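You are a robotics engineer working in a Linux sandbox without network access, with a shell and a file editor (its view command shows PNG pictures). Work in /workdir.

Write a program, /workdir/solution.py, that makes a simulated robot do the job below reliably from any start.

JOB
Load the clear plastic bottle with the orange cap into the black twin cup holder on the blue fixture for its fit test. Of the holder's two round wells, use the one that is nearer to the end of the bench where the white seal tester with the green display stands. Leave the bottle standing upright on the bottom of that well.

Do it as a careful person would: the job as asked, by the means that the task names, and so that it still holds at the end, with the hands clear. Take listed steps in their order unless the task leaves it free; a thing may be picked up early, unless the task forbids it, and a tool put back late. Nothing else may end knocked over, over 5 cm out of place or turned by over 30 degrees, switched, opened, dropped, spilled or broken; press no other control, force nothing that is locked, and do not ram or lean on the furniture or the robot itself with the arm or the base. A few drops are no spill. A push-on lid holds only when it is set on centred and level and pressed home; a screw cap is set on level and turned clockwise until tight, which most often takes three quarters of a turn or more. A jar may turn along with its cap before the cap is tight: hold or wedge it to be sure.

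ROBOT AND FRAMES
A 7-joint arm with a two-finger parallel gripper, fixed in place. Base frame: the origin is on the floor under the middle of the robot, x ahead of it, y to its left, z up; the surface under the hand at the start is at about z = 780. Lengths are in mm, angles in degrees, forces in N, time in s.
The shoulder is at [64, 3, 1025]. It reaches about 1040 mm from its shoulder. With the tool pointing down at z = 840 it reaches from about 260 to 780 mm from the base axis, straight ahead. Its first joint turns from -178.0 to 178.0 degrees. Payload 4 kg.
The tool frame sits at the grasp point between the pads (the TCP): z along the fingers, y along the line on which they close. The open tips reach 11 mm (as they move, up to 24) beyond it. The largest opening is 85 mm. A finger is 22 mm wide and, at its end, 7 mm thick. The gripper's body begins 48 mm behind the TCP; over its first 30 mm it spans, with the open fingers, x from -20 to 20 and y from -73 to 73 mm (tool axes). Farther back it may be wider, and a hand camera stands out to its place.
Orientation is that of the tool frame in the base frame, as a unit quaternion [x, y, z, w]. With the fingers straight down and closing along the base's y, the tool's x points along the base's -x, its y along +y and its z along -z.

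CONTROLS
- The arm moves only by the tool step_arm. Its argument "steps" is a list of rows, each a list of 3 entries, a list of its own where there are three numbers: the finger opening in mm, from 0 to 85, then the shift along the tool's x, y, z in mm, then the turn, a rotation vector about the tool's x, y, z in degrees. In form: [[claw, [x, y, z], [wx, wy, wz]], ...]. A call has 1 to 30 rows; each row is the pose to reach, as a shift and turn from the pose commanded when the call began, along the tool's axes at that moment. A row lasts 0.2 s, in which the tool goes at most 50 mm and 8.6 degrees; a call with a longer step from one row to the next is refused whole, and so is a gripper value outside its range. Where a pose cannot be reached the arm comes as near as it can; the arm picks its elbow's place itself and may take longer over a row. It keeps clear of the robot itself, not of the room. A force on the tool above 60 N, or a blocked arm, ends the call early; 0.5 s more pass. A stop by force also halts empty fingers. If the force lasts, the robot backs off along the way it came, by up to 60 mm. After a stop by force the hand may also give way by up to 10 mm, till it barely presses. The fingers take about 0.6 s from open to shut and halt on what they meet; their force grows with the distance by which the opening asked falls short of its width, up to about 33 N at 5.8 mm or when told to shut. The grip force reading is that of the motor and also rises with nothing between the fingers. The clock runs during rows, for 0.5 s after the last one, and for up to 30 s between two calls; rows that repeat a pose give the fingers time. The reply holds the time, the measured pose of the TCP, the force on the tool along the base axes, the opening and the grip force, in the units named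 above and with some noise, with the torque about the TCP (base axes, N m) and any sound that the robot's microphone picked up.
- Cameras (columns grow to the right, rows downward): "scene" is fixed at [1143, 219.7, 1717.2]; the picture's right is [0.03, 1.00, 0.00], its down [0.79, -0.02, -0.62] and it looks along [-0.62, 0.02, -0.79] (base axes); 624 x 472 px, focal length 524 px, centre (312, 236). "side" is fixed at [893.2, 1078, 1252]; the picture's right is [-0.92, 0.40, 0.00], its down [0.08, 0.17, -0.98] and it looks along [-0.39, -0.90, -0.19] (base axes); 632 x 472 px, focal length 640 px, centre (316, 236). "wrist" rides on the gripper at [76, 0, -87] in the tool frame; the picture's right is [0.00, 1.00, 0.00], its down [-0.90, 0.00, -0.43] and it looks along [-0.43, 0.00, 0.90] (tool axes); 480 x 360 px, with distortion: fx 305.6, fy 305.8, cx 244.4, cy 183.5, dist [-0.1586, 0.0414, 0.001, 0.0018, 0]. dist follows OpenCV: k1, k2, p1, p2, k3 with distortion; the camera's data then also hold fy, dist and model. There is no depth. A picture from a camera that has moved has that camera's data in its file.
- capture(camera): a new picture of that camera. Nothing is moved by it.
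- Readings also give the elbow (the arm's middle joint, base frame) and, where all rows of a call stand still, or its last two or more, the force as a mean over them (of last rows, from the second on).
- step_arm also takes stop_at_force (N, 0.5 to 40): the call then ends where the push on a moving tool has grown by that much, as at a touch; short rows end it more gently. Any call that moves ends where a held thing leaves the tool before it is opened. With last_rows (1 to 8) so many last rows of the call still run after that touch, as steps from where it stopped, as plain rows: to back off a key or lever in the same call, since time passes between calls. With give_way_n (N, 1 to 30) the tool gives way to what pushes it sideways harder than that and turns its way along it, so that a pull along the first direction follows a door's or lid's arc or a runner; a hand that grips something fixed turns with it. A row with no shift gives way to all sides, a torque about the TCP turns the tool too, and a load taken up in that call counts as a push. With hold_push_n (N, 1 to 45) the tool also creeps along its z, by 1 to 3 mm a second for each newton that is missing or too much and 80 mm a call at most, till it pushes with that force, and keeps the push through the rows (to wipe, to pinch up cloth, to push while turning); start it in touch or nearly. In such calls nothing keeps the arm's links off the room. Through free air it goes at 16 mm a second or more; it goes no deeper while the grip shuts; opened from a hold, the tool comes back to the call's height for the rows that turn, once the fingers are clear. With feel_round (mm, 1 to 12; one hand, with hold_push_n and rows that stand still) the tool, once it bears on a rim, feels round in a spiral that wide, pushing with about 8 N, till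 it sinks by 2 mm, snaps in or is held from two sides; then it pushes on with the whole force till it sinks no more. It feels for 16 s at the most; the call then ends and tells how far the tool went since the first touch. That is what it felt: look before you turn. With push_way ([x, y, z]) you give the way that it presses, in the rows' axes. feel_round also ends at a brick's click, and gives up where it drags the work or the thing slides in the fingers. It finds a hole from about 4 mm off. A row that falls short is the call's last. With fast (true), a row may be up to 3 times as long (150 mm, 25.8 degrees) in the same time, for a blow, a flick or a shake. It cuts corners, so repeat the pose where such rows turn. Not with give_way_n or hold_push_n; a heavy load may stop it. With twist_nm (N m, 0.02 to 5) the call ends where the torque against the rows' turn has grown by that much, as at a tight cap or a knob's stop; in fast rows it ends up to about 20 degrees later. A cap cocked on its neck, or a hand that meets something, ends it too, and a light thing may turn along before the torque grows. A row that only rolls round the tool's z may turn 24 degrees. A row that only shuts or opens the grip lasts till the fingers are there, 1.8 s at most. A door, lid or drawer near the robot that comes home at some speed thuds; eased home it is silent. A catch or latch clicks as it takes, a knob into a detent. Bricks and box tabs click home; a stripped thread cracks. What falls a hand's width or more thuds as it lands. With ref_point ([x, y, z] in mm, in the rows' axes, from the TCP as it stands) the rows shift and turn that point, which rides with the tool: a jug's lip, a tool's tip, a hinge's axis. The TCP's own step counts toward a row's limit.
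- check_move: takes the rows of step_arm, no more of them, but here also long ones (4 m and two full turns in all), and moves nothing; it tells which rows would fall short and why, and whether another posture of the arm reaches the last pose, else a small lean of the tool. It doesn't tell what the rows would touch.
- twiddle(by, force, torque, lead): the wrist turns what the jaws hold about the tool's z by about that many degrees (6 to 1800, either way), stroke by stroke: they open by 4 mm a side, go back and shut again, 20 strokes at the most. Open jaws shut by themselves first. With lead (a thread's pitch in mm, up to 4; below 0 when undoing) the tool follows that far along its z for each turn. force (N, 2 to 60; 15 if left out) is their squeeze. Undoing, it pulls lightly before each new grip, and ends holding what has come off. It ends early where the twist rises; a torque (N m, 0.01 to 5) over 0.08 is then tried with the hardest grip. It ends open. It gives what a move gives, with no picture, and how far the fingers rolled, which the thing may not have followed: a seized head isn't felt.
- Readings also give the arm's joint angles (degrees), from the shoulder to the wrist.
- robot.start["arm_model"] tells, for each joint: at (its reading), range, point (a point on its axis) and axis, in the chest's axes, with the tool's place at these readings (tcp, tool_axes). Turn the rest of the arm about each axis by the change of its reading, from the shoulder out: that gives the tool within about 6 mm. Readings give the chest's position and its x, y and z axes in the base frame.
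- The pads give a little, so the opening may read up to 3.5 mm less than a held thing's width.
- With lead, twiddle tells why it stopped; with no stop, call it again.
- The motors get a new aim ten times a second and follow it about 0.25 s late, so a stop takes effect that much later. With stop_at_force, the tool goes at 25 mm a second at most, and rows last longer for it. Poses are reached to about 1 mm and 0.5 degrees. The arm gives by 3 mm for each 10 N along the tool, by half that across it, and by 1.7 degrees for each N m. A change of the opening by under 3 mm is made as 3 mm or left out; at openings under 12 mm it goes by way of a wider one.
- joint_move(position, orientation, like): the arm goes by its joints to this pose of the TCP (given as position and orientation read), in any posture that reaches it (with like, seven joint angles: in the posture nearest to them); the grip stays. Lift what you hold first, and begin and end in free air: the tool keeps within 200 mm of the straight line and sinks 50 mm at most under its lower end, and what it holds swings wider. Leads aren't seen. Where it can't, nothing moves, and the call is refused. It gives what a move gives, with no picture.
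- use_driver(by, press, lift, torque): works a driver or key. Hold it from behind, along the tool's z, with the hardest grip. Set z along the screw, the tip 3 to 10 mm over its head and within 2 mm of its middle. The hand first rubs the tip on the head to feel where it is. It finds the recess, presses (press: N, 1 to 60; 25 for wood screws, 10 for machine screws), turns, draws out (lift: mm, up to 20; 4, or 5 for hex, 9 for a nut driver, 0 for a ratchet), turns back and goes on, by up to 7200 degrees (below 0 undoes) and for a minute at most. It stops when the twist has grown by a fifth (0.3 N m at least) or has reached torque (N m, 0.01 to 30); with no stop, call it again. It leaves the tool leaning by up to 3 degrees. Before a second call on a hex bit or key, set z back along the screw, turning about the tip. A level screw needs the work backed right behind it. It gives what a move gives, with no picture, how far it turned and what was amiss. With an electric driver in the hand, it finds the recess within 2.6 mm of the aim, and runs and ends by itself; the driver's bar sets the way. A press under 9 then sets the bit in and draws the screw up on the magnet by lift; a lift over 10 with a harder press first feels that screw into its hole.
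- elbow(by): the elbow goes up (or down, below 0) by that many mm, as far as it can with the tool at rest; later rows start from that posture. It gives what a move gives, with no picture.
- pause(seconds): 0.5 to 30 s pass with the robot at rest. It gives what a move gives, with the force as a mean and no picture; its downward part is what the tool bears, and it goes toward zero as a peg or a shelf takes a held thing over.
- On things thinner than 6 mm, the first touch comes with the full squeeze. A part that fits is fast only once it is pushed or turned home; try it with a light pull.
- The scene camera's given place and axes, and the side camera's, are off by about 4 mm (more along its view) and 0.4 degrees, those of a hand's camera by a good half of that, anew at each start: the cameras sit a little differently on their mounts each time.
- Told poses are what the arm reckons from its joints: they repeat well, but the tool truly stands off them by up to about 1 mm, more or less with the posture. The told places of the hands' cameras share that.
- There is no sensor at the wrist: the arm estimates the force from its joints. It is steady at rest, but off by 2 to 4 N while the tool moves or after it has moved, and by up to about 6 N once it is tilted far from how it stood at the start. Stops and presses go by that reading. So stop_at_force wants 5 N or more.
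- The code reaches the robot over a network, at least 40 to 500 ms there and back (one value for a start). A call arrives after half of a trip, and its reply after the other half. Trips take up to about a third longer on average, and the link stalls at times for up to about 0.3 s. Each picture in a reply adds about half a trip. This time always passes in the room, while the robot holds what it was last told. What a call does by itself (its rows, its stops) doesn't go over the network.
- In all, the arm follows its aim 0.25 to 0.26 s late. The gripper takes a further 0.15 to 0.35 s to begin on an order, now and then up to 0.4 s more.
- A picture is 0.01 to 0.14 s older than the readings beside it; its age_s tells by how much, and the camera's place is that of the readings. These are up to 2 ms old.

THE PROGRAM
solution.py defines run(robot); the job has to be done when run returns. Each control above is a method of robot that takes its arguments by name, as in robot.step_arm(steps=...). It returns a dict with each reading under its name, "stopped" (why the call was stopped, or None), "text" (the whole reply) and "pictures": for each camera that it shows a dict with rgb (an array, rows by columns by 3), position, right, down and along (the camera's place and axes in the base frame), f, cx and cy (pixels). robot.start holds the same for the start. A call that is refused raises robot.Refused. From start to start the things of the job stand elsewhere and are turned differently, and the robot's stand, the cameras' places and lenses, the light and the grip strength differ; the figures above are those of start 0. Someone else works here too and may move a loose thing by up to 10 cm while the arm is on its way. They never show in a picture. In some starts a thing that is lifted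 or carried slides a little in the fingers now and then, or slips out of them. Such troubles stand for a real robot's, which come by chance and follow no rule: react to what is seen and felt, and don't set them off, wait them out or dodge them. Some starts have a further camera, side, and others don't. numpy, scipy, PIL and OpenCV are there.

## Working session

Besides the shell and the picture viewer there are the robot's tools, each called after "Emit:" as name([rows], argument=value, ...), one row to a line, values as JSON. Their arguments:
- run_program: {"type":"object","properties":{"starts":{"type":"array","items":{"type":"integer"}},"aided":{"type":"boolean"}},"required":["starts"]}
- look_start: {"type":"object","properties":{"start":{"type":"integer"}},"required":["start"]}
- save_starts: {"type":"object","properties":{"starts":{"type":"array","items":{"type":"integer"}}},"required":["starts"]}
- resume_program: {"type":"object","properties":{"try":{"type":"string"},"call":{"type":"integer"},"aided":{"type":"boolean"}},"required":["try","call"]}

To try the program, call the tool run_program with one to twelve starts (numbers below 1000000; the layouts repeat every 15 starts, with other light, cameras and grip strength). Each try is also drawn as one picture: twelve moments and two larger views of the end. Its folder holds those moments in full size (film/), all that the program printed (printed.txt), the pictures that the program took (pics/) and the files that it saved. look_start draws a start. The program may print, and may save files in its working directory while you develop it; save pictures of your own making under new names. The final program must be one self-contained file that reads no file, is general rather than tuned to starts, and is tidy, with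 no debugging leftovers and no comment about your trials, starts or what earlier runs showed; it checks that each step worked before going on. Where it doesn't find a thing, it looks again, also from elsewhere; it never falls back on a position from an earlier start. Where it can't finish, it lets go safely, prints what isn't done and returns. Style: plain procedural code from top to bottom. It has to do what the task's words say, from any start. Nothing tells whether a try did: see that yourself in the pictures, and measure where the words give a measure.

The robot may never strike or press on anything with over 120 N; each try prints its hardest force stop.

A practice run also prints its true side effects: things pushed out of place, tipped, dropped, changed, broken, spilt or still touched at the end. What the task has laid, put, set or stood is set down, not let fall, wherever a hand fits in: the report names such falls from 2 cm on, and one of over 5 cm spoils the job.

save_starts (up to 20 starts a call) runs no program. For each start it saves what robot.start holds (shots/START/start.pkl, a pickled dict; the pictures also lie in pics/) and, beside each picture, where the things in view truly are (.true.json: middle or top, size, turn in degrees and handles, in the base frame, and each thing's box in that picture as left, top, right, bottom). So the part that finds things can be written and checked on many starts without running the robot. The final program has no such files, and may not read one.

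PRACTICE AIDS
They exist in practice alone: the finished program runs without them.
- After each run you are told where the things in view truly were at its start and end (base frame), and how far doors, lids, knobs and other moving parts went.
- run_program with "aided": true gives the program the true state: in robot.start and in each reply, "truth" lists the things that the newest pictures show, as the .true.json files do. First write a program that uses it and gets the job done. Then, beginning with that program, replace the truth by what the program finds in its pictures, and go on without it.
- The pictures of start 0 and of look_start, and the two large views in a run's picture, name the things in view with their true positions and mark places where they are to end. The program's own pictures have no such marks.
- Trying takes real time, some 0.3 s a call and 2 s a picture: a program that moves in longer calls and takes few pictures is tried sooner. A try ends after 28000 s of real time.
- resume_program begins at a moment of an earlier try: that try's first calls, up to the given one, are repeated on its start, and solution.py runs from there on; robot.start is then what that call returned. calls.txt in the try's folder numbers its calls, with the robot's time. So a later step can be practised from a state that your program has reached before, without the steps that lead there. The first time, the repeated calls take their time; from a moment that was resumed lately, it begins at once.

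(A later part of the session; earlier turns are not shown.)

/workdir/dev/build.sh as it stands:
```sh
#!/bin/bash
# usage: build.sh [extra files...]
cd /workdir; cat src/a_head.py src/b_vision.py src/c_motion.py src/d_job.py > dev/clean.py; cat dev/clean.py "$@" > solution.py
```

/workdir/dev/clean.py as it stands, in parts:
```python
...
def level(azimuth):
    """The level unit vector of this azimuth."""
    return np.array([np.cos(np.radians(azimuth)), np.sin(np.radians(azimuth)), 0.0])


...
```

Emit:
run_program(starts=[2,3], aided=true)

```text
start 2: the program ran to its end; ended at 71 s after 36 calls; force stops 0; side effects: bottle tipped; bottle was dropped, not set down; picture: runs/014_start2/film.png
truly, at the start (base frame, mm): plastic bottle middle [329.0, 333.0, 875.0], turned 24.0 degrees; front cup well top [820.0, 112.0, 936.0], turned -129.0 degrees; clamp lever middle [624.0, 55.0, 954.0], turned to 0.0 degrees (shut 0.0, open 75.0); front hold-down finger middle [696.0, 30.0, 1019.0], turned to 0.0 degrees (shut 0.0, open 80.0); brass thumb screw middle [636.0, 47.0, 921.0], turned to 0.0 degrees (shut 0.0, open 360.0); black star knob middle [669.0, 73.0, 960.0], turned to 0.0 degrees (shut 0.0, open 270.0)
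truly, at the end (base frame, mm): plastic bottle middle [1048.0, 188.0, 816.0], turned 103.0 degrees; front cup well top [820.0, 112.0, 936.0], turned -129.0 degrees; rear hold-down finger middle [900.0, 12.0, 1020.0], turned to -0.0 degrees (shut 0.0, open 80.0); twin cup holder middle [815.0, 57.0, 969.0], turned -129.0 degrees; left probe tip middle [814.0, 179.0, 1008.0], slid to 3.0 (shut 0.0, open 4.0); rear steel lock screw middle [905.0, -44.0, 964.0], turned to 0.0 degrees (shut 0.0, open 180.0); front probe tip middle [725.0, 96.0, 1004.0], slid to 3.3 (shut 0.0, open 4.0); front hold-down finger middle [696.0, 30.0, 1019.0], turned to 0.0 degrees (shut 0.0, open 80.0); black star knob middle [669.0, 73.0, 960.0], turned to 0.0 degrees (shut 0.0, open 270.0); clamp lever middle [624.0, 55.0, 954.0], turned to 0.0 degrees (shut 0.0, open 75.0); brass thumb screw middle [636.0, 47.0, 921.0], turned to 0.0 degrees (shut 0.0, open 360.0); bottle cap middle [968.0, 148.0, 821.0], turned 103.0 degrees
truly, parts that move: clamp lever turns from 0 (shut) to 75 (open) degrees: 0 at the start, 0 to 0 on the way, 0 at the end; front hold-down finger turns from 0 (shut) to 80 (open) degrees: 0 at the start, 0 to 0 on the way, 0 at the end; brass thumb screw turns from 0 (shut) to 360 (open) degrees: 0 at the start, 0 to 0 on the way, 0 at the end; black star knob turns from 0 (shut) to 270 (open) degrees: 0 at the start, 0 to 0 on the way, 0 at the end; front probe tip slides from 0 (shut) to 4 (open) mm: 3.2 at the start, 3.2 to 3.3 on the way, 3.3 at the end; left probe tip slides from 0 (shut) to 4 (open) mm: 3 at the start, 3 to 3 on the way, 3 at the end; rear hold-down finger turns from 0 (shut) to 80 (open) degrees: -0 at the start, -0 to -0 on the way, -0 at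 the end; rear steel lock screw turns from 0 (shut) to 180 (open) degrees: 0 at the start, 0 to 0 on the way, 0 at the end
HARNESS dropped, mode 2
Not done: the bottle is not known to stand in its well, because the hand cannot get at the bottle's cap.

start 3: the program ran to its end; ended at 96 s after 49 calls; force stops 0; side effects: none; picture: runs/014_start3/film.png
truly, at the start (base frame, mm): plastic bottle middle [444.0, 99.0, 875.0], turned -171.0 degrees; front cup well top [870.0, 12.0, 936.0], turned -129.0 degrees; bottle cap middle [444.0, 99.0, 965.0], turned -171.0 degrees; clamp lever middle [674.0, -45.0, 954.0], turned to 0.0 degrees (shut 0.0, open 75.0); black star knob middle [719.0, -27.0, 960.0], turned to 0.0 degrees (shut 0.0, open 270.0); brass thumb screw middle [686.0, -53.0, 921.0], turned to 0.0 degrees (shut 0.0, open 360.0); front hold-down finger middle [746.0, -70.0, 1019.0], turned to 0.0 degrees (shut 0.0, open 80.0)
truly, at the end (base frame, mm): plastic bottle middle [869.0, 13.0, 1032.0], turned 138.0 degrees; front cup well top [870.0, 12.0, 936.0], turned -129.0 degrees; bottle cap middle [869.0, 13.0, 1121.0], turned 138.0 degrees; front hold-down finger middle [746.0, -70.0, 1019.0], turned to 0.0 degrees (shut 0.0, open 80.0); front probe tip middle [775.0, -4.0, 1004.0], slid to 3.4 (shut 0.0, open 4.0); left probe tip middle [864.0, 79.0, 1008.0], slid to 2.9 (shut 0.0, open 4.0); twin cup holder middle [865.0, -43.0, 969.0], turned -129.0 degrees; black star knob middle [719.0, -27.0, 960.0], turned to 0.0 degrees (shut 0.0, open 270.0); clamp lever middle [674.0, -45.0, 954.0], turned to 0.0 degrees (shut 0.0, open 75.0); rear hold-down finger middle [950.0, -88.0, 1020.0], turned to -0.0 degrees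 (shut 0.0, open 80.0); brass thumb screw middle [686.0, -53.0, 921.0], turned to 0.0 degrees (shut 0.0, open 360.0); rear steel lock screw middle [955.0, -144.0, 964.0], turned to 0.0 degrees (shut 0.0, open 180.0)
truly, parts that move: clamp lever turns from 0 (shut) to 75 (open) degrees: 0 at the start, 0 to 0 on the way, 0 at the end; black star knob turns from 0 (shut) to 270 (open) degrees: 0 at the start, 0 to 0 on the way, 0 at the end; brass thumb screw turns from 0 (shut) to 360 (open) degrees: 0 at the start, 0 to 0 on the way, 0 at the end; front hold-down finger turns from 0 (shut) to 80 (open) degrees: 0 at the start, 0 to 0 on the way, 0 at the end; front probe tip slides from 0 (shut) to 4 (open) mm: 3.2 at the start, 3.2 to 3.4 on the way, 3.4 at the end; left probe tip slides from 0 (shut) to 4 (open) mm: 3 at the start, 2.9 to 3 on the way, 2.9 at the end; rear hold-down finger turns from 0 (shut) to 80 (open) degrees: -0 at the start, -0 to -0 on the way, -0 at the end; rear steel lock screw turns from 0 (shut) to 180 (open) degrees: 0 at the start, 0 to 0 on the way, 0 at the end
HARNESS dropped, mode 3
Done: the bottle stands upright on the bottom of the well nearer to the seal tester.
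```

```bash
cd /workdir && cat > dev/moved.py <<'E'


import zlib as _zlib
_find=find_bottle; _moved=[False]
def find_bottle(job):
    cap,axis=_find(job)
    if not _moved[0]:
        _moved[0]=True
        rng=np.random.default_rng(_zlib.crc32(job.robot.start['pictures']['wrist']['rgb'].tobytes()))
        d=level(rng.uniform(0,360))*rng.choice([25,45,70,100])
        job.home=np.append(cap[:2],job.bench)
        print('HARNESS offset',d.round()); cap=cap+d
    return cap,axis
E
dev/build.sh dev/trace.py dev/moved.py
```

```text
(no output)
```

Emit:
run_program(starts=[4,8,12,14], aided=true)

```text
start 4: the program ran to its end; ended at 101 s after 39 calls; force stops 0; side effects: none; picture: runs/015_start4/film.png
truly, at the start (base frame, mm): plastic bottle middle [395.0, 123.0, 875.0], turned -26.0 degrees; bottle cap middle [395.0, 123.0, 965.0], turned -26.0 degrees
truly, at the end (base frame, mm): plastic bottle middle [821.0, 63.0, 1032.0], turned -93.0 degrees; front cup well top [820.0, 62.0, 936.0], turned -129.0 degrees; bottle cap middle [820.0, 63.0, 1121.0], turned -93.0 degrees; front hold-down finger middle [696.0, -20.0, 1019.0], turned to 0.0 degrees (shut 0.0, open 80.0); front probe tip middle [725.0, 46.0, 1004.0], slid to 3.4 (shut 0.0, open 4.0); twin cup holder middle [815.0, 7.0, 969.0], turned -129.0 degrees; left probe tip middle [814.0, 129.0, 1008.0], slid to 2.9 (shut 0.0, open 4.0); black star knob middle [669.0, 23.0, 960.0], turned to 0.0 degrees (shut 0.0, open 270.0); rear hold-down finger middle [900.0, -38.0, 1020.0], turned to -0.0 degrees (shut 0.0, open 80.0); clamp lever middle [624.0, 5.0, 954.0], turned to 0.0 degrees (shut 0.0, open 75.0); rear steel lock screw middle [905.0, -94.0, 964.0],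 turned to 0.0 degrees (shut 0.0, open 180.0)
truly, parts that move: front hold-down finger turns from 0 (shut) to 80 (open) degrees: 0 at the start, 0 to 0 on the way, 0 at the end; clamp lever turns from 0 (shut) to 75 (open) degrees: 0 at the start, 0 to 0 on the way, 0 at the end; front probe tip slides from 0 (shut) to 4 (open) mm: 3.2 at the start, 3.2 to 3.4 on the way, 3.4 at the end; black star knob turns from 0 (shut) to 270 (open) degrees: 0 at the start, 0 to 0 on the way, 0 at the end; left probe tip slides from 0 (shut) to 4 (open) mm: 3 at the start, 2.9 to 3 on the way, 2.9 at the end; rear hold-down finger turns from 0 (shut) to 80 (open) degrees: -0 at the start, -0 to -0 on the way, -0 at the end; rear steel lock screw turns from 0 (shut) to 180 (open) degrees: 0 at the start, 0 to 0 on the way, 0 at the end; front finger sleeve slides from 0 (shut) to 1 (open) mm: 0.1 at the start, 0.1 to 0.1 on the way, 0.1 at the end
HARNESS offset [ 10. -69.   0.]
Done: the bottle stands upright on the bottom of the well nearer to the seal tester.

start 8: the program ran to its end; ended at 71 s after 33 calls; force stops 0; side effects: none; picture: runs/015_start8/film.png
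truly, at the start (base frame, mm): plastic bottle middle [294.0, 350.0, 875.0], turned 77.0 degrees; front cup well top [820.0, 62.0, 936.0], turned -129.0 degrees; clamp lever middle [624.0, 5.0, 954.0], turned to 0.0 degrees (shut 0.0, open 75.0); front hold-down finger middle [696.0, -20.0, 1019.0], turned to 0.0 degrees (shut 0.0, open 80.0); brass thumb screw middle [636.0, -3.0, 921.0], turned to 0.0 degrees (shut 0.0, open 360.0); black star knob middle [669.0, 23.0, 960.0], turned to 0.0 degrees (shut 0.0, open 270.0); front probe tip middle [725.0, 46.0, 1004.0], slid to 3.2 (shut 0.0, open 4.0); bottle cap middle [294.0, 350.0, 965.0], turned 77.0 degrees
truly, at the end (base frame, mm): plastic bottle middle [820.0, 61.0, 1032.0], turned -7.0 degrees; front cup well top [820.0, 62.0, 936.0], turned -129.0 degrees; bottle cap middle [820.0, 60.0, 1121.0], turned -7.0 degrees; front hold-down finger middle [696.0, -20.0, 1019.0], turned to 0.0 degrees (shut 0.0, open 80.0); front probe tip middle [725.0, 46.0, 1004.0], slid to 3.4 (shut 0.0, open 4.0); twin cup holder middle [815.0, 7.0, 969.0], turned -129.0 degrees; left probe tip middle [814.0, 129.0, 1008.0], slid to 2.9 (shut 0.0, open 4.0); black star knob middle [669.0, 23.0, 960.0], turned to 0.0 degrees (shut 0.0, open 270.0); rear hold-down finger middle [900.0, -38.0, 1020.0], turned to -0.0 degrees (shut 0.0, open 80.0); clamp lever middle [624.0, 5.0, 954.0], turned to 0.0 degrees (shut 0.0, open 75.0); rear steel lock screw middle [905.0, -94.0, 964.0], turned to 0.0 degrees (shut 0.0, open 180.0)
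truly, parts that move: clamp lever turns from 0 (shut) to 75 (open) degrees: 0 at the start, 0 to 0 on the way, 0 at the end; front hold-down finger turns from 0 (shut) to 80 (open) degrees: 0 at the start, 0 to 0 on the way, 0 at the end; brass thumb screw turns from 0 (shut) to 360 (open) degrees: 0 at the start, 0 to 0 on the way, 0 at the end; black star knob turns from 0 (shut) to 270 (open) degrees: 0 at the start, 0 to 0 on the way, 0 at the end; front probe tip slides from 0 (shut) to 4 (open) mm: 3.2 at the start, 3.2 to 3.4 on the way, 3.4 at the end; left probe tip slides from 0 (shut) to 4 (open) mm: 3 at the start, 2.9 to 3 on the way, 2.9 at the end; rear hold-down finger turns from 0 (shut) to 80 (open) degrees: -0 at the start, -0 to -0 on the way, -0 at the end; rear steel lock screw turns from 0 (shut) to 180 (open) degrees: 0 at the start, 0 to 0 on the way, 0 at the end
HARNESS offset [-12.  22.   0.]
Done: the bottle stands upright on the bottom of the well nearer to the seal tester.

start 12: the program ran to its end; ended at 72 s after 33 calls; force stops 0; side effects: none; picture: runs/015_start12/film.png
truly, at the start (base frame, mm): plastic bottle middle [250.0, 224.0, 875.0], turned -131.0 degrees; front cup well top [820.0, 112.0, 936.0], turned -129.0 degrees; bottle cap middle [250.0, 224.0, 965.0], turned -131.0 degrees; clamp lever middle [624.0, 55.0, 954.0], turned to 0.0 degrees (shut 0.0, open 75.0); front hold-down finger middle [696.0, 30.0, 1019.0], turned to 0.0 degrees (shut 0.0, open 80.0); black star knob middle [669.0, 73.0, 960.0], turned to 0.0 degrees (shut 0.0, open 270.0); brass thumb screw middle [636.0, 47.0, 921.0], turned to 0.0 degrees (shut 0.0, open 360.0); front probe tip middle [725.0, 96.0, 1004.0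], slid to 3.2 (shut 0.0, open 4.0)
truly, at the end (base frame, mm): plastic bottle middle [820.0, 111.0, 1032.0], turned 137.0 degrees; front cup well top [820.0, 112.0, 936.0], turned -129.0 degrees; bottle cap middle [819.0, 111.0, 1121.0], turned 137.0 degrees; front hold-down finger middle [696.0, 30.0, 1019.0], turned to 0.0 degrees (shut 0.0, open 80.0); front probe tip middle [725.0, 96.0, 1004.0], slid to 3.4 (shut 0.0, open 4.0); twin cup holder middle [815.0, 57.0, 969.0], turned -129.0 degrees; left probe tip middle [814.0, 179.0, 1008.0], slid to 2.9 (shut 0.0, open 4.0); black star knob middle [669.0, 73.0, 960.0], turned to 0.0 degrees (shut 0.0, open 270.0); rear hold-down finger middle [900.0, 12.0, 1020.0], turned to -0.0 degrees (shut 0.0, open 80.0); clamp lever middle [624.0, 55.0, 954.0], turned to 0.0 degrees (shut 0.0, open 75.0); rear steel lock screw middle [905.0, -44.0, 964.0], turned to 0.0 degrees (shut 0.0, open 180.0)
truly, parts that move: clamp lever turns from 0 (shut) to 75 (open) degrees: 0 at the start, 0 to 0 on the way, 0 at the end; front hold-down finger turns from 0 (shut) to 80 (open) degrees: 0 at the start, 0 to 0 on the way, 0 at the end; black star knob turns from 0 (shut) to 270 (open) degrees: 0 at the start, 0 to 0 on the way, 0 at the end; brass thumb screw turns from 0 (shut) to 360 (open) degrees: 0 at the start, 0 to 0 on the way, 0 at the end; front probe tip slides from 0 (shut) to 4 (open) mm: 3.2 at the start, 3.2 to 3.4 on the way, 3.4 at the end; left probe tip slides from 0 (shut) to 4 (open) mm: 3 at the start, 2.9 to 3 on the way, 2.9 at the end; rear hold-down finger turns from 0 (shut) to 80 (open) degrees: -0 at the start, -0 to -0 on the way, -0 at the end; rear steel lock screw turns from 0 (shut) to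 180 (open) degrees: 0 at the start, 0 to 0 on the way, 0 at the end
HARNESS offset [15. 20.  0.]
Done: the bottle stands upright on the bottom of the well nearer to the seal tester.

start 14: the program ran to its end; ended at 96 s after 39 calls; force stops 0; side effects: none; picture: runs/015_start14/film.png
truly, at the start (base frame, mm): plastic bottle middle [439.0, 344.0, 875.0], turned 8.0 degrees; bottle cap middle [439.0, 344.0, 965.0], turned 8.0 degrees
truly, at the end (base frame, mm): plastic bottle middle [820.0, 62.0, 1032.0], turned -50.0 degrees; front cup well top [820.0, 62.0, 936.0], turned -129.0 degrees; bottle cap middle [820.0, 62.0, 1121.0], turned -50.0 degrees; front hold-down finger middle [696.0, -20.0, 1019.0], turned to 0.0 degrees (shut 0.0, open 80.0); front probe tip middle [725.0, 46.0, 1004.0], slid to 3.4 (shut 0.0, open 4.0); twin cup holder middle [815.0, 7.0, 969.0], turned -129.0 degrees; left probe tip middle [814.0, 129.0, 1008.0], slid to 2.9 (shut 0.0, open 4.0); black star knob middle [669.0, 24.0, 960.0], turned to 0.0 degrees (shut 0.0, open 270.0); rear hold-down finger middle [900.0, -38.0, 1020.0], turned to -0.0 degrees (shut 0.0, open 80.0); clamp lever middle [624.0, 5.0, 954.0], turned to 0.0 degrees (shut 0.0, open 75.0); rear steel lock screw middle [905.0, -94.0, 964.0], turned to 0.0 degrees (shut 0.0, open 180.0)
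truly, parts that move: front hold-down finger turns from 0 (shut) to 80 (open) degrees: 0 at the start, 0 to 0 on the way, 0 at the end; clamp lever turns from 0 (shut) to 75 (open) degrees: 0 at the start, 0 to 0 on the way, 0 at the end; black star knob turns from 0 (shut) to 270 (open) degrees: 0 at the start, 0 to 0 on the way, 0 at the end; front probe tip slides from 0 (shut) to 4 (open) mm: 3.2 at the start, 3.2 to 3.4 on the way, 3.4 at the end; left probe tip slides from 0 (shut) to 4 (open) mm: 3 at the start, 2.9 to 3 on the way, 2.9 at the end; rear hold-down finger turns from 0 (shut) to 80 (open) degrees: -0 at the start, -0 to -0 on the way, -0 at the end; brass thumb screw turns from 0 (shut) to 360 (open) degrees: 0 at the start, 0 to 0 on the way, 0 at the end; rear steel lock screw turns from 0 (shut) to 180 (open) degrees: 0 at the start, 0 to 0 on the way, 0 at the end
HARNESS offset [-43.  56.   0.]
Done: the bottle stands upright on the bottom of the well nearer to the seal tester.
```

```bash
cd /workdir && dev/build.sh dev/trace.py
```

```text
(no output)
```

Emit:
run_program(starts=[100,101,102,103,104,105,106,107,108,109,110,111])

```text
start 100: the program ran to its end; ended at 69 s after 31 calls; force stops 0; side effects: none; picture: runs/016_start100/film.png
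truly, at the start (base frame, mm): plastic bottle middle [370.0, 228.0, 875.0], turned -180.0 degrees; front cup well top [820.0, 62.0, 936.0], turned -129.0 degrees; bottle cap middle [370.0, 228.0, 965.0], turned -180.0 degrees
truly, at the end (base frame, mm): plastic bottle middle [819.0, 64.0, 1032.0], turned 109.0 degrees; front cup well top [820.0, 62.0, 936.0], turned -129.0 degrees; bottle cap middle [818.0, 64.0, 1121.0], turned 109.0 degrees; front hold-down finger middle [696.0, -20.0, 1019.0], turned to 0.0 degrees (shut 0.0, open 80.0); front probe tip middle [725.0, 46.0, 1004.0], slid to 3.4 (shut 0.0, open 4.0); twin cup holder middle [815.0, 7.0, 969.0], turned -129.0 degrees; left probe tip middle [814.0, 129.0, 1008.0], slid to 2.9 (shut 0.0, open 4.0); black star knob middle [669.0, 23.0, 960.0], turned to 0.0 degrees (shut 0.0, open 270.0); rear hold-down finger middle [900.0, -38.0, 1020.0], turned to -0.0 degrees (shut 0.0, open 80.0); clamp lever middle [624.0, 5.0, 954.0], turned to 0.0 degrees (shut 0.0, open 75.0); rear steel lock screw middle [905.0, -94.0, 964.0], turned to 0.0 degrees (shut 0.0, open 180.0)
truly, parts that move: front hold-down finger turns from 0 (shut) to 80 (open) degrees: 0 at the start, 0 to 0 on the way, 0 at the end; front probe tip slides from 0 (shut) to 4 (open) mm: 3.2 at the start, 3.2 to 3.4 on the way, 3.4 at the end; clamp lever turns from 0 (shut) to 75 (open) degrees: 0 at the start, 0 to 0 on the way, 0 at the end; black star knob turns from 0 (shut) to 270 (open) degrees: 0 at the start, 0 to 0 on the way, 0 at the end; left probe tip slides from 0 (shut) to 4 (open) mm: 3 at the start, 2.9 to 3 on the way, 2.9 at the end; rear hold-down finger turns from 0 (shut) to 80 (open) degrees: -0 at the start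, -0 to -0 on the way, -0 at the end; rear steel lock screw turns from 0 (shut) to 180 (open) degrees: 0 at the start, 0 to 0 on the way, 0 at the end; front finger sleeve slides from 0 (shut) to 1 (open) mm: 0.1 at the start, 0.1 to 0.1 on the way, 0.1 at the end
Done: the bottle stands upright on the bottom of the well nearer to the seal tester.

start 101: the program ran to its end; ended at 77 s after 31 calls; force stops 0; side effects: none; picture: runs/016_start101/film.png
truly, at the start (base frame, mm): plastic bottle middle [363.0, 424.0, 875.0], turned -124.0 degrees; front cup well top [820.0, 62.0, 936.0], turned -129.0 degrees; bottle cap middle [363.0, 424.0, 965.0], turned -124.0 degrees; clamp lever middle [624.0, 5.0, 954.0], turned to 0.0 degrees (shut 0.0, open 75.0); black star knob middle [669.0, 23.0, 960.0], turned to 0.0 degrees (shut 0.0, open 270.0); front probe tip middle [725.0, 46.0, 1004.0], slid to 3.2 (shut 0.0, open 4.0); front hold-down finger middle [696.0, -20.0, 1019.0], turned to 0.0 degrees (shut 0.0, open 80.0)
truly, at the end (base frame, mm): plastic bottle middle [820.0, 64.0, 1032.0], turned 165.0 degrees; front cup well top [820.0, 62.0, 936.0], turned -129.0 degrees; bottle cap middle [820.0, 64.0, 1121.0], turned 165.0 degrees; front hold-down finger middle [696.0, -20.0, 1019.0], turned to 0.0 degrees (shut 0.0, open 80.0); front probe tip middle [725.0, 46.0, 1004.0], slid to 3.4 (shut 0.0, open 4.0); twin cup holder middle [815.0, 7.0, 969.0], turned -129.0 degrees; left probe tip middle [814.0, 129.0, 1008.0], slid to 2.9 (shut 0.0, open 4.0); black star knob middle [669.0, 23.0, 960.0], turned to 0.0 degrees (shut 0.0, open 270.0); rear hold-down finger middle [900.0, -38.0, 1020.0], turned to -0.0 degrees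 (shut 0.0, open 80.0); clamp lever middle [624.0, 5.0, 954.0], turned to 0.0 degrees (shut 0.0, open 75.0); rear steel lock screw middle [905.0, -94.0, 964.0], turned to 0.0 degrees (shut 0.0, open 180.0)
truly, parts that move: clamp lever turns from 0 (shut) to 75 (open) degrees: 0 at the start, 0 to 0 on the way, 0 at the end; black star knob turns from 0 (shut) to 270 (open) degrees: 0 at the start, 0 to 0 on the way, 0 at the end; front probe tip slides from 0 (shut) to 4 (open) mm: 3.2 at the start, 3.2 to 3.4 on the way, 3.4 at the end; front hold-down finger turns from 0 (shut) to 80 (open) degrees: 0 at the start, 0 to 0 on the way, 0 at the end; left probe tip slides from 0 (shut) to 4 (open) mm: 3 at the start, 2.9 to 3 on the way, 2.9 at the end; rear hold-down finger turns from 0 (shut) to 80 (open) degrees: -0 at the start, -0 to -0 on the way, -0 at the end; rear steel lock screw turns from 0 (shut) to 180 (open) degrees: 0 at the start, 0 to 0 on the way, 0 at the end; front finger sleeve slides from 0 (shut) to 1 (open) mm: 0.1 at the start, 0.1 to 0.1 on the way, 0.1 at the end
Done: the bottle stands upright on the bottom of the well nearer to the seal tester.

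start 102: the program ran to its end; ended at 68 s after 31 calls; force stops 0; side effects: none; picture: runs/016_start102/film.png
truly, at the start (base frame, mm): plastic bottle middle [250.0, 224.0, 875.0], turned -131.0 degrees; front cup well top [820.0, 112.0, 936.0], turned -129.0 degrees; bottle cap middle [250.0, 224.0, 965.0], turned -131.0 degrees; clamp lever middle [624.0, 55.0, 954.0], turned to 0.0 degrees (shut 0.0, open 75.0); black star knob middle [669.0, 73.0, 960.0], turned to 0.0 degrees (shut 0.0, open 270.0); brass thumb screw middle [636.0, 47.0, 921.0], turned to 0.0 degrees (shut 0.0, open 360.0); front hold-down finger middle [696.0, 30.0, 1019.0], turned to 0.0 degrees (shut 0.0, open 80.0); front probe tip middle [725.0, 96.0, 1004.0], slid to 3.2 (shut 0.0, open 4.0)
truly, at the end (base frame, mm): plastic bottle middle [821.0, 116.0, 1032.0], turned 129.0 degrees; front cup well top [820.0, 112.0, 936.0], turned -129.0 degrees; bottle cap middle [821.0, 116.0, 1121.0], turned 129.0 degrees; front hold-down finger middle [696.0, 30.0, 1019.0], turned to 0.0 degrees (shut 0.0, open 80.0); front probe tip middle [725.0, 96.0, 1004.0], slid to 3.4 (shut 0.0, open 4.0); twin cup holder middle [815.0, 57.0, 969.0], turned -129.0 degrees; left probe tip middle [814.0, 179.0, 1008.0], slid to 2.9 (shut 0.0, open 4.0); black star knob middle [669.0, 73.0, 960.0], turned to 0.0 degrees (shut 0.0, open 270.0); rear hold-down finger middle [900.0, 12.0, 1020.0], turned to -0.0 degrees (shut 0.0, open 80.0); clamp lever middle [624.0, 55.0, 954.0], turned to 0.0 degrees (shut 0.0, open 75.0)
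truly, parts that move: clamp lever turns from 0 (shut) to 75 (open) degrees: 0 at the start, 0 to 0 on the way, 0 at the end; black star knob turns from 0 (shut) to 270 (open) degrees: 0 at the start, 0 to 0 on the way, 0 at the end; brass thumb screw turns from 0 (shut) to 360 (open) degrees: 0 at the start, 0 to 0 on the way, 0 at the end; front hold-down finger turns from 0 (shut) to 80 (open) degrees: 0 at the start, 0 to 0 on the way, 0 at the end; front probe tip slides from 0 (shut) to 4 (open) mm: 3.2 at the start, 3.2 to 3.4 on the way, 3.4 at the end; left probe tip slides from 0 (shut) to 4 (open) mm: 3 at the start, 2.9 to 3 on the way, 2.9 at the end; rear hold-down finger turns from 0 (shut) to 80 (open) degrees: -0 at the start, -0 to -0 on the way, -0 at the end; rear steel lock screw turns from 0 (shut) to 180 (open) degrees: 0 at the start, 0 to 0 on the way, 0 at the end
Done: the bottle stands upright on the bottom of the well nearer to the seal tester.

start 103: the program ran to its end; ended at 80 s after 31 calls; force stops 0; side effects: none; picture: runs/016_start103/film.png
truly, at the start (base frame, mm): plastic bottle middle [405.0, 159.0, 875.0], turned -30.0 degrees; front cup well top [820.0, 62.0, 936.0], turned -129.0 degrees; clamp lever middle [624.0, 5.0, 954.0], turned to 0.0 degrees (shut 0.0, open 75.0); front hold-down finger middle [696.0, -20.0, 1019.0], turned to 0.0 degrees (shut 0.0, open 80.0); brass thumb screw middle [636.0, -3.0, 921.0], turned to 0.0 degrees (shut 0.0, open 360.0); black star knob middle [669.0, 23.0, 960.0], turned to 0.0 degrees (shut 0.0, open 270.0); bottle cap middle [405.0, 159.0, 965.0], turned -30.0 degrees; front probe tip middle [725.0, 46.0, 1004.0], slid to 3.2 (shut 0.0, open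 4.0); hex key middle [567.0, -210.0, 782.0], turned -70.0 degrees; twin cup holder middle [815.0, 7.0, 969.0], turned -129.0 degrees
truly, at the end (base frame, mm): plastic bottle middle [820.0, 61.0, 1032.0], turned -90.0 degrees; front cup well top [820.0, 62.0, 936.0], turned -129.0 degrees; bottle cap middle [820.0, 61.0, 1121.0], turned -90.0 degrees; front hold-down finger middle [696.0, -20.0, 1019.0], turned to 0.0 degrees (shut 0.0, open 80.0); front probe tip middle [725.0, 46.0, 1004.0], slid to 3.4 (shut 0.0, open 4.0); twin cup holder middle [815.0, 7.0, 969.0], turned -129.0 degrees; left probe tip middle [814.0, 129.0, 1008.0], slid to 2.9 (shut 0.0, open 4.0); black star knob middle [669.0, 23.0, 960.0], turned to 0.0 degrees (shut 0.0, open 270.0); rear hold-down finger middle [900.0, -38.0, 1020.0], turned to -0.0 degrees (shut 0.0, open 80.0); clamp lever middle [624.0, 5.0, 954.0], turned to 0.0 degrees (shut 0.0, open 75.0); brass thumb screw middle [636.0, -3.0, 921.0], turned to 0.0 degrees (shut 0.0, open 360.0); rear steel lock screw middle [905.0, -94.0, 964.0], turned to 0.0 degrees (shut 0.0, open 180.0)
truly, parts that move: clamp lever turns from 0 (shut) to 75 (open) degrees: 0 at the start, 0 to 0 on the way, 0 at the end; front hold-down finger turns from 0 (shut) to 80 (open) degrees: 0 at the start, 0 to 0 on the way, 0 at the end; brass thumb screw turns from 0 (shut) to 360 (open) degrees: 0 at the start, 0 to 0 on the way, 0 at the end; black star knob turns from 0 (shut) to 270 (open) degrees: 0 at the start, 0 to 0 on the way, 0 at the end; front probe tip slides from 0 (shut) to 4 (open) mm: 3.2 at the start, 3.2 to 3.4 on the way, 3.4 at the end; left probe tip slides from 0 (shut) to 4 (open) mm: 3 at the start, 2.9 to 3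 on the way, 2.9 at the end; rear hold-down finger turns from 0 (shut) to 80 (open) degrees: -0 at the start, -0 to -0 on the way, -0 at the end; rear steel lock screw turns from 0 (shut) to 180 (open) degrees: 0 at the start, 0 to 0 on the way, 0 at the end
Done: the bottle stands upright on the bottom of the well nearer to the seal tester.

start 104: the program ran to its end; ended at 74 s after 32 calls; force stops 0; side effects: none; picture: runs/016_start104/film.png
truly, at the start (base frame, mm): plastic bottle middle [439.0, 344.0, 875.0], turned 8.0 degrees; front cup well top [820.0, 62.0, 936.0], turned -129.0 degrees; bottle cap middle [439.0, 344.0, 965.0], turned 8.0 degrees; clamp lever middle [624.0, 5.0, 954.0], turned to 0.0 degrees (shut 0.0, open 75.0); black star knob middle [669.0, 23.0, 960.0], turned to 0.0 degrees (shut 0.0, open 270.0); front hold-down finger middle [696.0, -20.0, 1019.0], turned to 0.0 degrees (shut 0.0, open 80.0); brass thumb screw middle [636.0, -3.0, 921.0], turned to 0.0 degrees (shut 0.0, open 360.0); front probe tip middle [725.0, 46.0, 1004.0], slid to 3.2 (shut 0.0, open 4.0)
truly, at the end (base frame, mm): plastic bottle middle [821.0, 61.0, 1032.0], turned -50.0 degrees; front cup well top [820.0, 62.0, 936.0], turned -129.0 degrees; bottle cap middle [820.0, 61.0, 1121.0], turned -50.0 degrees; front hold-down finger middle [696.0, -20.0, 1019.0], turned to 0.0 degrees (shut 0.0, open 80.0); front probe tip middle [725.0, 46.0, 1004.0], slid to 3.4 (shut 0.0, open 4.0); twin cup holder middle [815.0, 7.0, 969.0], turned -129.0 degrees; left probe tip middle [814.0, 129.0, 1008.0], slid to 2.9 (shut 0.0, open 4.0); black star knob middle [669.0, 23.0, 960.0], turned to 0.0 degrees (shut 0.0, open 270.0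); rear hold-down finger middle [900.0, -38.0, 1020.0], turned to -0.0 degrees (shut 0.0, open 80.0); clamp lever middle [624.0, 5.0, 954.0], turned to 0.0 degrees (shut 0.0, open 75.0); brass thumb screw middle [636.0, -3.0, 921.0], turned to 0.0 degrees (shut 0.0, open 360.0)
truly, parts that move: clamp lever turns from 0 (shut) to 75 (open) degrees: 0 at the start, 0 to 0 on the way, 0 at the end; black star knob turns from 0 (shut) to 270 (open) degrees: 0 at the start, 0 to 0 on the way, 0 at the end; front hold-down finger turns from 0 (shut) to 80 (open) degrees: 0 at the start, 0 to 0 on the way, 0 at the end; brass thumb screw turns from 0 (shut) to 360 (open) degrees: 0 at the start, 0 to 0 on the way, 0 at the end; front probe tip slides from 0 (shut) to 4 (open) mm: 3.2 at the start, 3.2 to 3.4 on the way, 3.4 at the end; left probe tip slides from 0 (shut) to 4 (open) mm: 3 at the start, 2.9 to 3 on the way, 2.9 at the end; rear hold-down finger turns from 0 (shut) to 80 (open) degrees: -0 at the start, -0 to -0 on the way, -0 at the end; rear steel lock screw turns from 0 (shut) to 180 (open) degrees: 0 at the start, 0 to 0 on the way, 0 at the end
Done: the bottle stands upright on the bottom of the well nearer to the seal tester.

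start 105: the program ran to its end; ended at 74 s after 32 calls; force stops 0; side effects: none; picture: runs/016_start105/film.png
truly, at the start (base frame, mm): plastic bottle middle [456.0, 544.0, 875.0], turned -162.0 degrees; front cup well top [820.0, 112.0, 936.0], turned -129.0 degrees; clamp lever middle [624.0, 55.0, 954.0], turned to 0.0 degrees (shut 0.0, open 75.0); front hold-down finger middle [696.0, 30.0, 1019.0], turned to 0.0 degrees (shut 0.0, open 80.0); brass thumb screw middle [636.0, 47.0, 921.0], turned to 0.0 degrees (shut 0.0, open 360.0); black star knob middle [669.0, 73.0, 960.0], turned to 0.0 degrees (shut 0.0, open 270.0); hex key middle [520.0, -83.0, 782.0], turned -70.0 degrees; front probe tip middle [725.0, 96.0, 1004.0], slid to 3.2 (shut 0.0, open 4.0)
truly, at the end (base frame, mm): plastic bottle middle [821.0, 113.0, 1032.0], turned 152.0 degrees; front cup well top [820.0, 112.0, 936.0], turned -129.0 degrees; bottle cap middle [821.0, 113.0, 1121.0], turned 152.0 degrees; front hold-down finger middle [696.0, 30.0, 1019.0], turned to 0.0 degrees (shut 0.0, open 80.0); front probe tip middle [725.0, 96.0, 1004.0], slid to 3.4 (shut 0.0, open 4.0); twin cup holder middle [815.0, 57.0, 969.0], turned -129.0 degrees; left probe tip middle [814.0, 179.0, 1008.0], slid to 2.9 (shut 0.0, open 4.0); black star knob middle [669.0, 73.0, 960.0], turned to 0.0 degrees (shut 0.0, open 270.0); rear hold-down finger middle [900.0, 12.0, 1020.0], turned to -0.0 degrees (shut 0.0, open 80.0); clamp lever middle [624.0, 55.0, 954.0], turned to 0.0 degrees (shut 0.0, open 75.0); brass thumb screw middle [636.0, 47.0, 921.0], turned to 0.0 degrees (shut 0.0, open 360.0); rear steel lock screw middle [905.0, -44.0, 964.0], turned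 to 0.0 degrees (shut 0.0, open 180.0)
truly, parts that move: clamp lever turns from 0 (shut) to 75 (open) degrees: 0 at the start, 0 to 0 on the way, 0 at the end; front hold-down finger turns from 0 (shut) to 80 (open) degrees: 0 at the start, 0 to 0 on the way, 0 at the end; brass thumb screw turns from 0 (shut) to 360 (open) degrees: 0 at the start, 0 to 0 on the way, 0 at the end; black star knob turns from 0 (shut) to 270 (open) degrees: 0 at the start, 0 to 0 on the way, 0 at the end; front probe tip slides from 0 (shut) to 4 (open) mm: 3.2 at the start, 3.2 to 3.4 on the way, 3.4 at the end; left probe tip slides from 0 (shut) to 4 (open) mm: 3 at the start, 2.9 to 3 on the way, 2.9 at the end; rear hold-down finger turns from 0 (shut) to 80 (open) degrees: -0 at the start, -0 to -0 on the way, -0 at the end; rear steel lock screw turns from 0 (shut) to 180 (open) degrees: 0 at the start, 0 to 0 on the way, 0 at the end
Done: the bottle stands upright on the bottom of the well nearer to the seal tester.

start 106: the program ran to its end; ended at 79 s after 31 calls; force stops 0; side effects: none; picture: runs/016_start106/film.png
truly, at the start (base frame, mm): plastic bottle middle [372.0, 236.0, 875.0], turned -8.0 degrees; bottle cap middle [372.0, 236.0, 965.0], turned -8.0 degrees; clamp lever middle [624.0, 5.0, 954.0], turned to 0.0 degrees (shut 0.0, open 75.0); front hold-down finger middle [696.0, -20.0, 1019.0], turned to 0.0 degrees (shut 0.0, open 80.0); black star knob middle [669.0, 23.0, 960.0], turned to 0.0 degrees (shut 0.0, open 270.0); brass thumb screw middle [636.0, -3.0, 921.0], turned to 0.0 degrees (shut 0.0, open 360.0); front probe tip middle [725.0, 46.0, 1004.0], slid to 3.2 (shut 0.0, open 4.0)
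truly, at the end (base frame, mm): plastic bottle middle [820.0, 63.0, 1032.0], turned -80.0 degrees; front cup well top [820.0, 62.0, 936.0], turned -129.0 degrees; bottle cap middle [820.0, 63.0, 1121.0], turned -80.0 degrees; front hold-down finger middle [696.0, -20.0, 1019.0], turned to 0.0 degrees (shut 0.0, open 80.0); front probe tip middle [725.0, 46.0, 1004.0], slid to 3.4 (shut 0.0, open 4.0); twin cup holder middle [815.0, 7.0, 969.0], turned -129.0 degrees; left probe tip middle [814.0, 129.0, 1008.0], slid to 2.9 (shut 0.0, open 4.0); black star knob middle [669.0, 23.0, 960.0], turned to 0.0 degrees (shut 0.0, open 270.0); rear hold-down finger middle [900.0, -38.0, 1020.0], turned to -0.0 degrees (shut 0.0, open 80.0); clamp lever middle [624.0, 5.0, 954.0], turned to 0.0 degrees (shut 0.0, open 75.0); brass thumb screw middle [636.0, -3.0, 921.0], turned to 0.0 degrees (shut 0.0, open 360.0); rear steel lock screw middle [905.0, -94.0, 964.0], turned to 0.0 degrees (shut 0.0, open 180.0)
truly, parts that move: clamp lever turns from 0 (shut) to 75 (open) degrees: 0 at the start, 0 to 0 on the way, 0 at the end; front hold-down finger turns from 0 (shut) to 80 (open) degrees: 0 at the start, 0 to 0 on the way, 0 at the end; black star knob turns from 0 (shut) to 270 (open) degrees: 0 at the start, 0 to 0 on the way, 0 at the end; brass thumb screw turns from 0 (shut) to 360 (open) degrees: 0 at the start, 0 to 0 on the way, 0 at the end; front probe tip slides from 0 (shut) to 4 (open) mm: 3.2 at the start, 3.2 to 3.4 on the way, 3.4 at the end; left probe tip slides from 0 (shut) to 4 (open) mm: 3 at the start, 2.9 to 3 on the way, 2.9 at the end; rear hold-down finger turns from 0 (shut) to 80 (open) degrees: -0 at the start, -0 to -0 on the way, -0 at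 the end; rear steel lock screw turns from 0 (shut) to 180 (open) degrees: 0 at the start, 0 to 0 on the way, 0 at the end
Done: the bottle stands upright on the bottom of the well nearer to the seal tester.

start 107: the program ran to its end; ended at 69 s after 33 calls; force stops 0; side effects: none; picture: runs/016_start107/film.png
truly, at the start (base frame, mm): plastic bottle middle [329.0, 333.0, 875.0], turned 24.0 degrees; front cup well top [820.0, 112.0, 936.0], turned -129.0 degrees; bottle cap middle [329.0, 333.0, 965.0], turned 24.0 degrees
truly, at the end (base frame, mm): plastic bottle middle [818.0, 112.0, 1032.0], turned -58.0 degrees; front cup well top [820.0, 112.0, 936.0], turned -129.0 degrees; bottle cap middle [818.0, 112.0, 1121.0], turned -58.0 degrees; front hold-down finger middle [696.0, 30.0, 1019.0], turned to 0.0 degrees (shut 0.0, open 80.0); front probe tip middle [725.0, 96.0, 1004.0], slid to 3.4 (shut 0.0, open 4.0); twin cup holder middle [815.0, 57.0, 969.0], turned -129.0 degrees; left probe tip middle [814.0, 179.0, 1008.0], slid to 2.9 (shut 0.0, open 4.0); black star knob middle [669.0, 73.0, 960.0], turned to 0.0 degrees (shut 0.0, open 270.0); rear hold-down finger middle [900.0, 12.0, 1020.0], turned to -0.0 degrees (shut 0.0, open 80.0); clamp lever middle [624.0, 55.0, 954.0], turned to 0.0 degrees (shut 0.0, open 75.0); brass thumb screw middle [636.0, 47.0, 921.0], turned to 0.0 degrees (shut 0.0, open 360.0)
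truly, parts that move: front hold-down finger turns from 0 (shut) to 80 (open) degrees: 0 at the start, 0 to 0 on the way, 0 at the end; clamp lever turns from 0 (shut) to 75 (open) degrees: 0 at the start, 0 to 0 on the way, 0 at the end; front probe tip slides from 0 (shut) to 4 (open) mm: 3.2 at the start, 3.2 to 3.4 on the way, 3.4 at the end; black star knob turns from 0 (shut) to 270 (open) degrees: 0 at the start, 0 to 0 on the way, 0 at the end; brass thumb screw turns from 0 (shut) to 360 (open) degrees: 0 at the start, 0 to 0 on the way, 0 at the end; left probe tip slides from 0 (shut) to 4 (open) mm: 3 at the start, 2.9 to 3 on the way, 2.9 at the end; rear hold-down finger turns from 0 (shut) to 80 (open) degrees: -0 at the start, -0 to -0 on the way, -0 at the end; rear steel lock screw turns from 0 (shut) to 180 (open) degrees: 0 at the start, 0 to 0 on the way, 0 at the end
Done: the bottle stands upright on the bottom of the well nearer to the seal tester.

start 108: the program ran to its end; ended at 73 s after 31 calls; force stops 0; side effects: none; picture: runs/016_start108/film.png
truly, at the start (base frame, mm): plastic bottle middle [444.0, 99.0, 875.0], turned -171.0 degrees; front cup well top [870.0, 12.0, 936.0], turned -129.0 degrees; bottle cap middle [444.0, 99.0, 965.0], turned -171.0 degrees; clamp lever middle [674.0, -45.0, 954.0], turned to 0.0 degrees (shut 0.0, open 75.0); front hold-down finger middle [746.0, -70.0, 1019.0], turned to 0.0 degrees (shut 0.0, open 80.0); brass thumb screw middle [686.0, -53.0, 921.0], turned to 0.0 degrees (shut 0.0, open 360.0)
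truly, at the end (base frame, mm): plastic bottle middle [869.0, 14.0, 1032.0], turned 125.0 degrees; front cup well top [870.0, 12.0, 936.0], turned -129.0 degrees; bottle cap middle [869.0, 13.0, 1121.0], turned 125.0 degrees; front hold-down finger middle [746.0, -70.0, 1019.0], turned to 0.0 degrees (shut 0.0, open 80.0); front probe tip middle [775.0, -4.0, 1004.0], slid to 3.4 (shut 0.0, open 4.0); left probe tip middle [864.0, 79.0, 1008.0], slid to 2.9 (shut 0.0, open 4.0); twin cup holder middle [865.0, -43.0, 969.0], turned -129.0 degrees; black star knob middle [719.0, -27.0, 960.0], turned to 0.0 degrees (shut 0.0, open 270.0); clamp lever middle [674.0, -45.0, 954.0], turned to 0.0 degrees (shut 0.0, open 75.0); rear hold-down finger middle [950.0, -88.0, 1020.0], turned to -0.0 degrees (shut 0.0, open 80.0); brass thumb screw middle [686.0, -53.0, 921.0], turned to 0.0 degrees (shut 0.0, open 360.0); rear steel lock screw middle [955.0, -144.0, 964.0], turned to 0.0 degrees (shut 0.0, open 180.0)
truly, parts that move: clamp lever turns from 0 (shut) to 75 (open) degrees: 0 at the start, 0 to 0 on the way, 0 at the end; front hold-down finger turns from 0 (shut) to 80 (open) degrees: 0 at the start, 0 to 0 on the way, 0 at the end; brass thumb screw turns from 0 (shut) to 360 (open) degrees: 0 at the start, 0 to 0 on the way, 0 at the end; front probe tip slides from 0 (shut) to 4 (open) mm: 3.2 at the start, 3.2 to 3.4 on the way, 3.4 at the end; black star knob turns from 0 (shut) to 270 (open) degrees: 0 at the start, 0 to 0 on the way, 0 at the end; left probe tip slides from 0 (shut) to 4 (open) mm: 3 at the start, 2.9 to 3 on the way, 2.9 at the end; rear hold-down finger turns from 0 (shut) to 80 (open) degrees: -0 at the start, -0 to -0 on the way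, -0 at the end; rear steel lock screw turns from 0 (shut) to 180 (open) degrees: 0 at the start, 0 to 0 on the way, 0 at the end
Done: the bottle stands upright on the bottom of the well nearer to the seal tester.

start 109: the program ran to its end; ended at 79 s after 32 calls; force stops 0; side effects: none; picture: runs/016_start109/film.png
truly, at the start (base frame, mm): plastic bottle middle [395.0, 123.0, 875.0], turned -26.0 degrees; bottle cap middle [395.0, 123.0, 965.0], turned -26.0 degrees; clamp lever middle [624.0, 5.0, 954.0], turned to 0.0 degrees (shut 0.0, open 75.0); brass thumb screw middle [636.0, -3.0, 921.0], turned to 0.0 degrees (shut 0.0, open 360.0); black star knob middle [669.0, 23.0, 960.0], turned to 0.0 degrees (shut 0.0, open 270.0); front hold-down finger middle [696.0, -20.0, 1019.0], turned to 0.0 degrees (shut 0.0, open 80.0); front probe tip middle [725.0, 46.0, 1004.0], slid to 3.2 (shut 0.0, open 4.0); hex key middle [520.0, -122.0, 782.0], turned -70.0 degrees
truly, at the end (base frame, mm): plastic bottle middle [821.0, 63.0, 1032.0], turned -92.0 degrees; front cup well top [820.0, 62.0, 936.0], turned -129.0 degrees; bottle cap middle [821.0, 63.0, 1121.0], turned -92.0 degrees; front hold-down finger middle [696.0, -20.0, 1019.0], turned to 0.0 degrees (shut 0.0, open 80.0); front probe tip middle [725.0, 46.0, 1004.0], slid to 3.4 (shut 0.0, open 4.0); twin cup holder middle [815.0, 7.0, 969.0], turned -129.0 degrees; left probe tip middle [814.0, 129.0, 1008.0], slid to 2.9 (shut 0.0, open 4.0); black star knob middle [669.0, 23.0, 960.0], turned to 0.0 degrees (shut 0.0, open 270.0); rear hold-down finger middle [900.0, -38.0, 1020.0], turned to -0.0 degrees (shut 0.0, open 80.0); clamp lever middle [624.0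, 5.0, 954.0], turned to 0.0 degrees (shut 0.0, open 75.0); brass thumb screw middle [636.0, -3.0, 921.0], turned to 0.0 degrees (shut 0.0, open 360.0); rear steel lock screw middle [905.0, -94.0, 964.0], turned to 0.0 degrees (shut 0.0, open 180.0)
truly, parts that move: clamp lever turns from 0 (shut) to 75 (open) degrees: 0 at the start, 0 to 0 on the way, 0 at the end; brass thumb screw turns from 0 (shut) to 360 (open) degrees: 0 at the start, 0 to 0 on the way, 0 at the end; black star knob turns from 0 (shut) to 270 (open) degrees: 0 at the start, 0 to 0 on the way, 0 at the end; front hold-down finger turns from 0 (shut) to 80 (open) degrees: 0 at the start, 0 to 0 on the way, 0 at the end; front probe tip slides from 0 (shut) to 4 (open) mm: 3.2 at the start, 3.2 to 3.4 on the way, 3.4 at the end; left probe tip slides from 0 (shut) to 4 (open) mm: 3 at the start, 2.9 to 3 on the way, 2.9 at the end; rear hold-down finger turns from 0 (shut) to 80 (open) degrees: -0 at the start, -0 to -0 on the way, -0 at the end; rear steel lock screw turns from 0 (shut) to 180 (open) degrees: 0 at the start, 0 to 0 on the way, 0 at the end
Done: the bottle stands upright on the bottom of the well nearer to the seal tester.

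start 110: the program ran to its end; ended at 71 s after 31 calls; force stops 0; side effects: none; picture: runs/016_start110/film.png
truly, at the start (base frame, mm): plastic bottle middle [329.0, 198.0, 875.0], turned -162.0 degrees; front cup well top [820.0, 62.0, 936.0], turned -129.0 degrees; bottle cap middle [329.0, 198.0, 965.0], turned -162.0 degrees; clamp lever middle [624.0, 5.0, 954.0], turned to 0.0 degrees (shut 0.0, open 75.0); black star knob middle [669.0, 23.0, 960.0], turned to 0.0 degrees (shut 0.0, open 270.0); front probe tip middle [725.0, 46.0, 1004.0], slid to 3.2 (shut 0.0, open 4.0); front hold-down finger middle [696.0, -20.0, 1019.0], turned to 0.0 degrees (shut 0.0, open 80.0)
truly, at the end (base frame, mm): plastic bottle middle [820.0, 63.0, 1032.0], turned 116.0 degrees; front cup well top [820.0, 62.0, 936.0], turned -129.0 degrees; bottle cap middle [820.0, 62.0, 1121.0], turned 116.0 degrees; front hold-down finger middle [696.0, -20.0, 1019.0], turned to 0.0 degrees (shut 0.0, open 80.0); front probe tip middle [725.0, 46.0, 1004.0], slid to 3.4 (shut 0.0, open 4.0); twin cup holder middle [815.0, 7.0, 969.0], turned -129.0 degrees; left probe tip middle [814.0, 129.0, 1008.0], slid to 2.9 (shut 0.0, open 4.0); black star knob middle [669.0, 23.0, 960.0], turned to 0.0 degrees (shut 0.0, open 270.0); rear hold-down finger middle [900.0, -38.0, 1020.0], turned to -0.0 degrees (shut 0.0, open 80.0); clamp lever middle [624.0, 5.0, 954.0], turned to 0.0 degrees (shut 0.0, open 75.0); rear steel lock screw middle [905.0, -94.0, 964.0], turned to 0.0 degrees (shut 0.0, open 180.0)
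truly, parts that move: clamp lever turns from 0 (shut) to 75 (open) degrees: 0 at the start, 0 to 0 on the way, 0 at the end; black star knob turns from 0 (shut) to 270 (open) degrees: 0 at the start, 0 to 0 on the way, 0 at the end; front probe tip slides from 0 (shut) to 4 (open) mm: 3.2 at the start, 3.2 to 3.4 on the way, 3.4 at the end; front hold-down finger turns from 0 (shut) to 80 (open) degrees: 0 at the start, 0 to 0 on the way, 0 at the end; left probe tip slides from 0 (shut) to 4 (open) mm: 3 at the start, 2.9 to 3 on the way, 2.9 at the end; rear hold-down finger turns from 0 (shut) to 80 (open) degrees: -0 at the start, -0 to -0 on the way, -0 at the end; rear steel lock screw turns from 0 (shut) to 180 (open) degrees: 0 at the start, 0 to 0 on the way, 0 at the end; front finger sleeve slides from 0 (shut) to 1 (open) mm: 0.1 at the start, 0.1 to 0.1 on the way, 0.1 at the end
Done: the bottle stands upright on the bottom of the well nearer to the seal tester.

start 111: the program ran to its end; ended at 73 s after 31 calls; force stops 0; side effects: none; picture: runs/016_start111/film.png
truly, at the start (base frame, mm): plastic bottle middle [372.0, 142.0, 875.0], turned 129.0 degrees; front cup well top [820.0, 62.0, 936.0], turned -129.0 degrees; bottle cap middle [372.0, 142.0, 965.0], turned 129.0 degrees
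truly, at the end (base frame, mm): plastic bottle middle [820.0, 61.0, 1032.0], turned 60.0 degrees; front cup well top [820.0, 62.0, 936.0], turned -129.0 degrees; bottle cap middle [820.0, 61.0, 1121.0], turned 60.0 degrees; front hold-down finger middle [696.0, -20.0, 1019.0], turned to 0.0 degrees (shut 0.0, open 80.0); front probe tip middle [725.0, 46.0, 1004.0], slid to 3.4 (shut 0.0, open 4.0); twin cup holder middle [815.0, 7.0, 969.0], turned -129.0 degrees; left probe tip middle [814.0, 129.0, 1008.0], slid to 2.9 (shut 0.0, open 4.0); black star knob middle [669.0, 23.0, 960.0], turned to 0.0 degrees (shut 0.0, open 270.0); rear hold-down finger middle [900.0, -38.0, 1020.0], turned to -0.0 degrees (shut 0.0, open 80.0); clamp lever middle [624.0, 5.0, 954.0], turned to 0.0 degrees (shut 0.0, open 75.0); rear steel lock screw middle [905.0, -94.0, 964.0], turned to 0.0 degrees (shut 0.0, open 180.0)
truly, parts that move: front hold-down finger turns from 0 (shut) to 80 (open) degrees: 0 at the start, 0 to 0 on the way, 0 at the end; clamp lever turns from 0 (shut) to 75 (open) degrees: 0 at the start, 0 to 0 on the way, 0 at the end; front probe tip slides from 0 (shut) to 4 (open) mm: 3.2 at the start, 3.2 to 3.4 on the way, 3.4 at the end; black star knob turns from 0 (shut) to 270 (open) degrees: 0 at the start, 0 to 0 on the way, 0 at the end; left probe tip slides from 0 (shut) to 4 (open) mm: 3 at the start, 2.9 to 3 on the way, 2.9 at the end; rear hold-down finger turns from 0 (shut) to 80 (open) degrees: -0 at the start, -0 to -0 on the way, -0 at the end; rear steel lock screw turns from 0 (shut) to 180 (open) degrees: 0 at the start, 0 to 0 on the way, 0 at the end; front finger sleeve slides from 0 (shut) to 1 (open) mm: 0.1 at the start, 0.1 to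 0.1 on the way, 0.1 at the end
Done: the bottle stands upright on the bottom of the well nearer to the seal tester.
```

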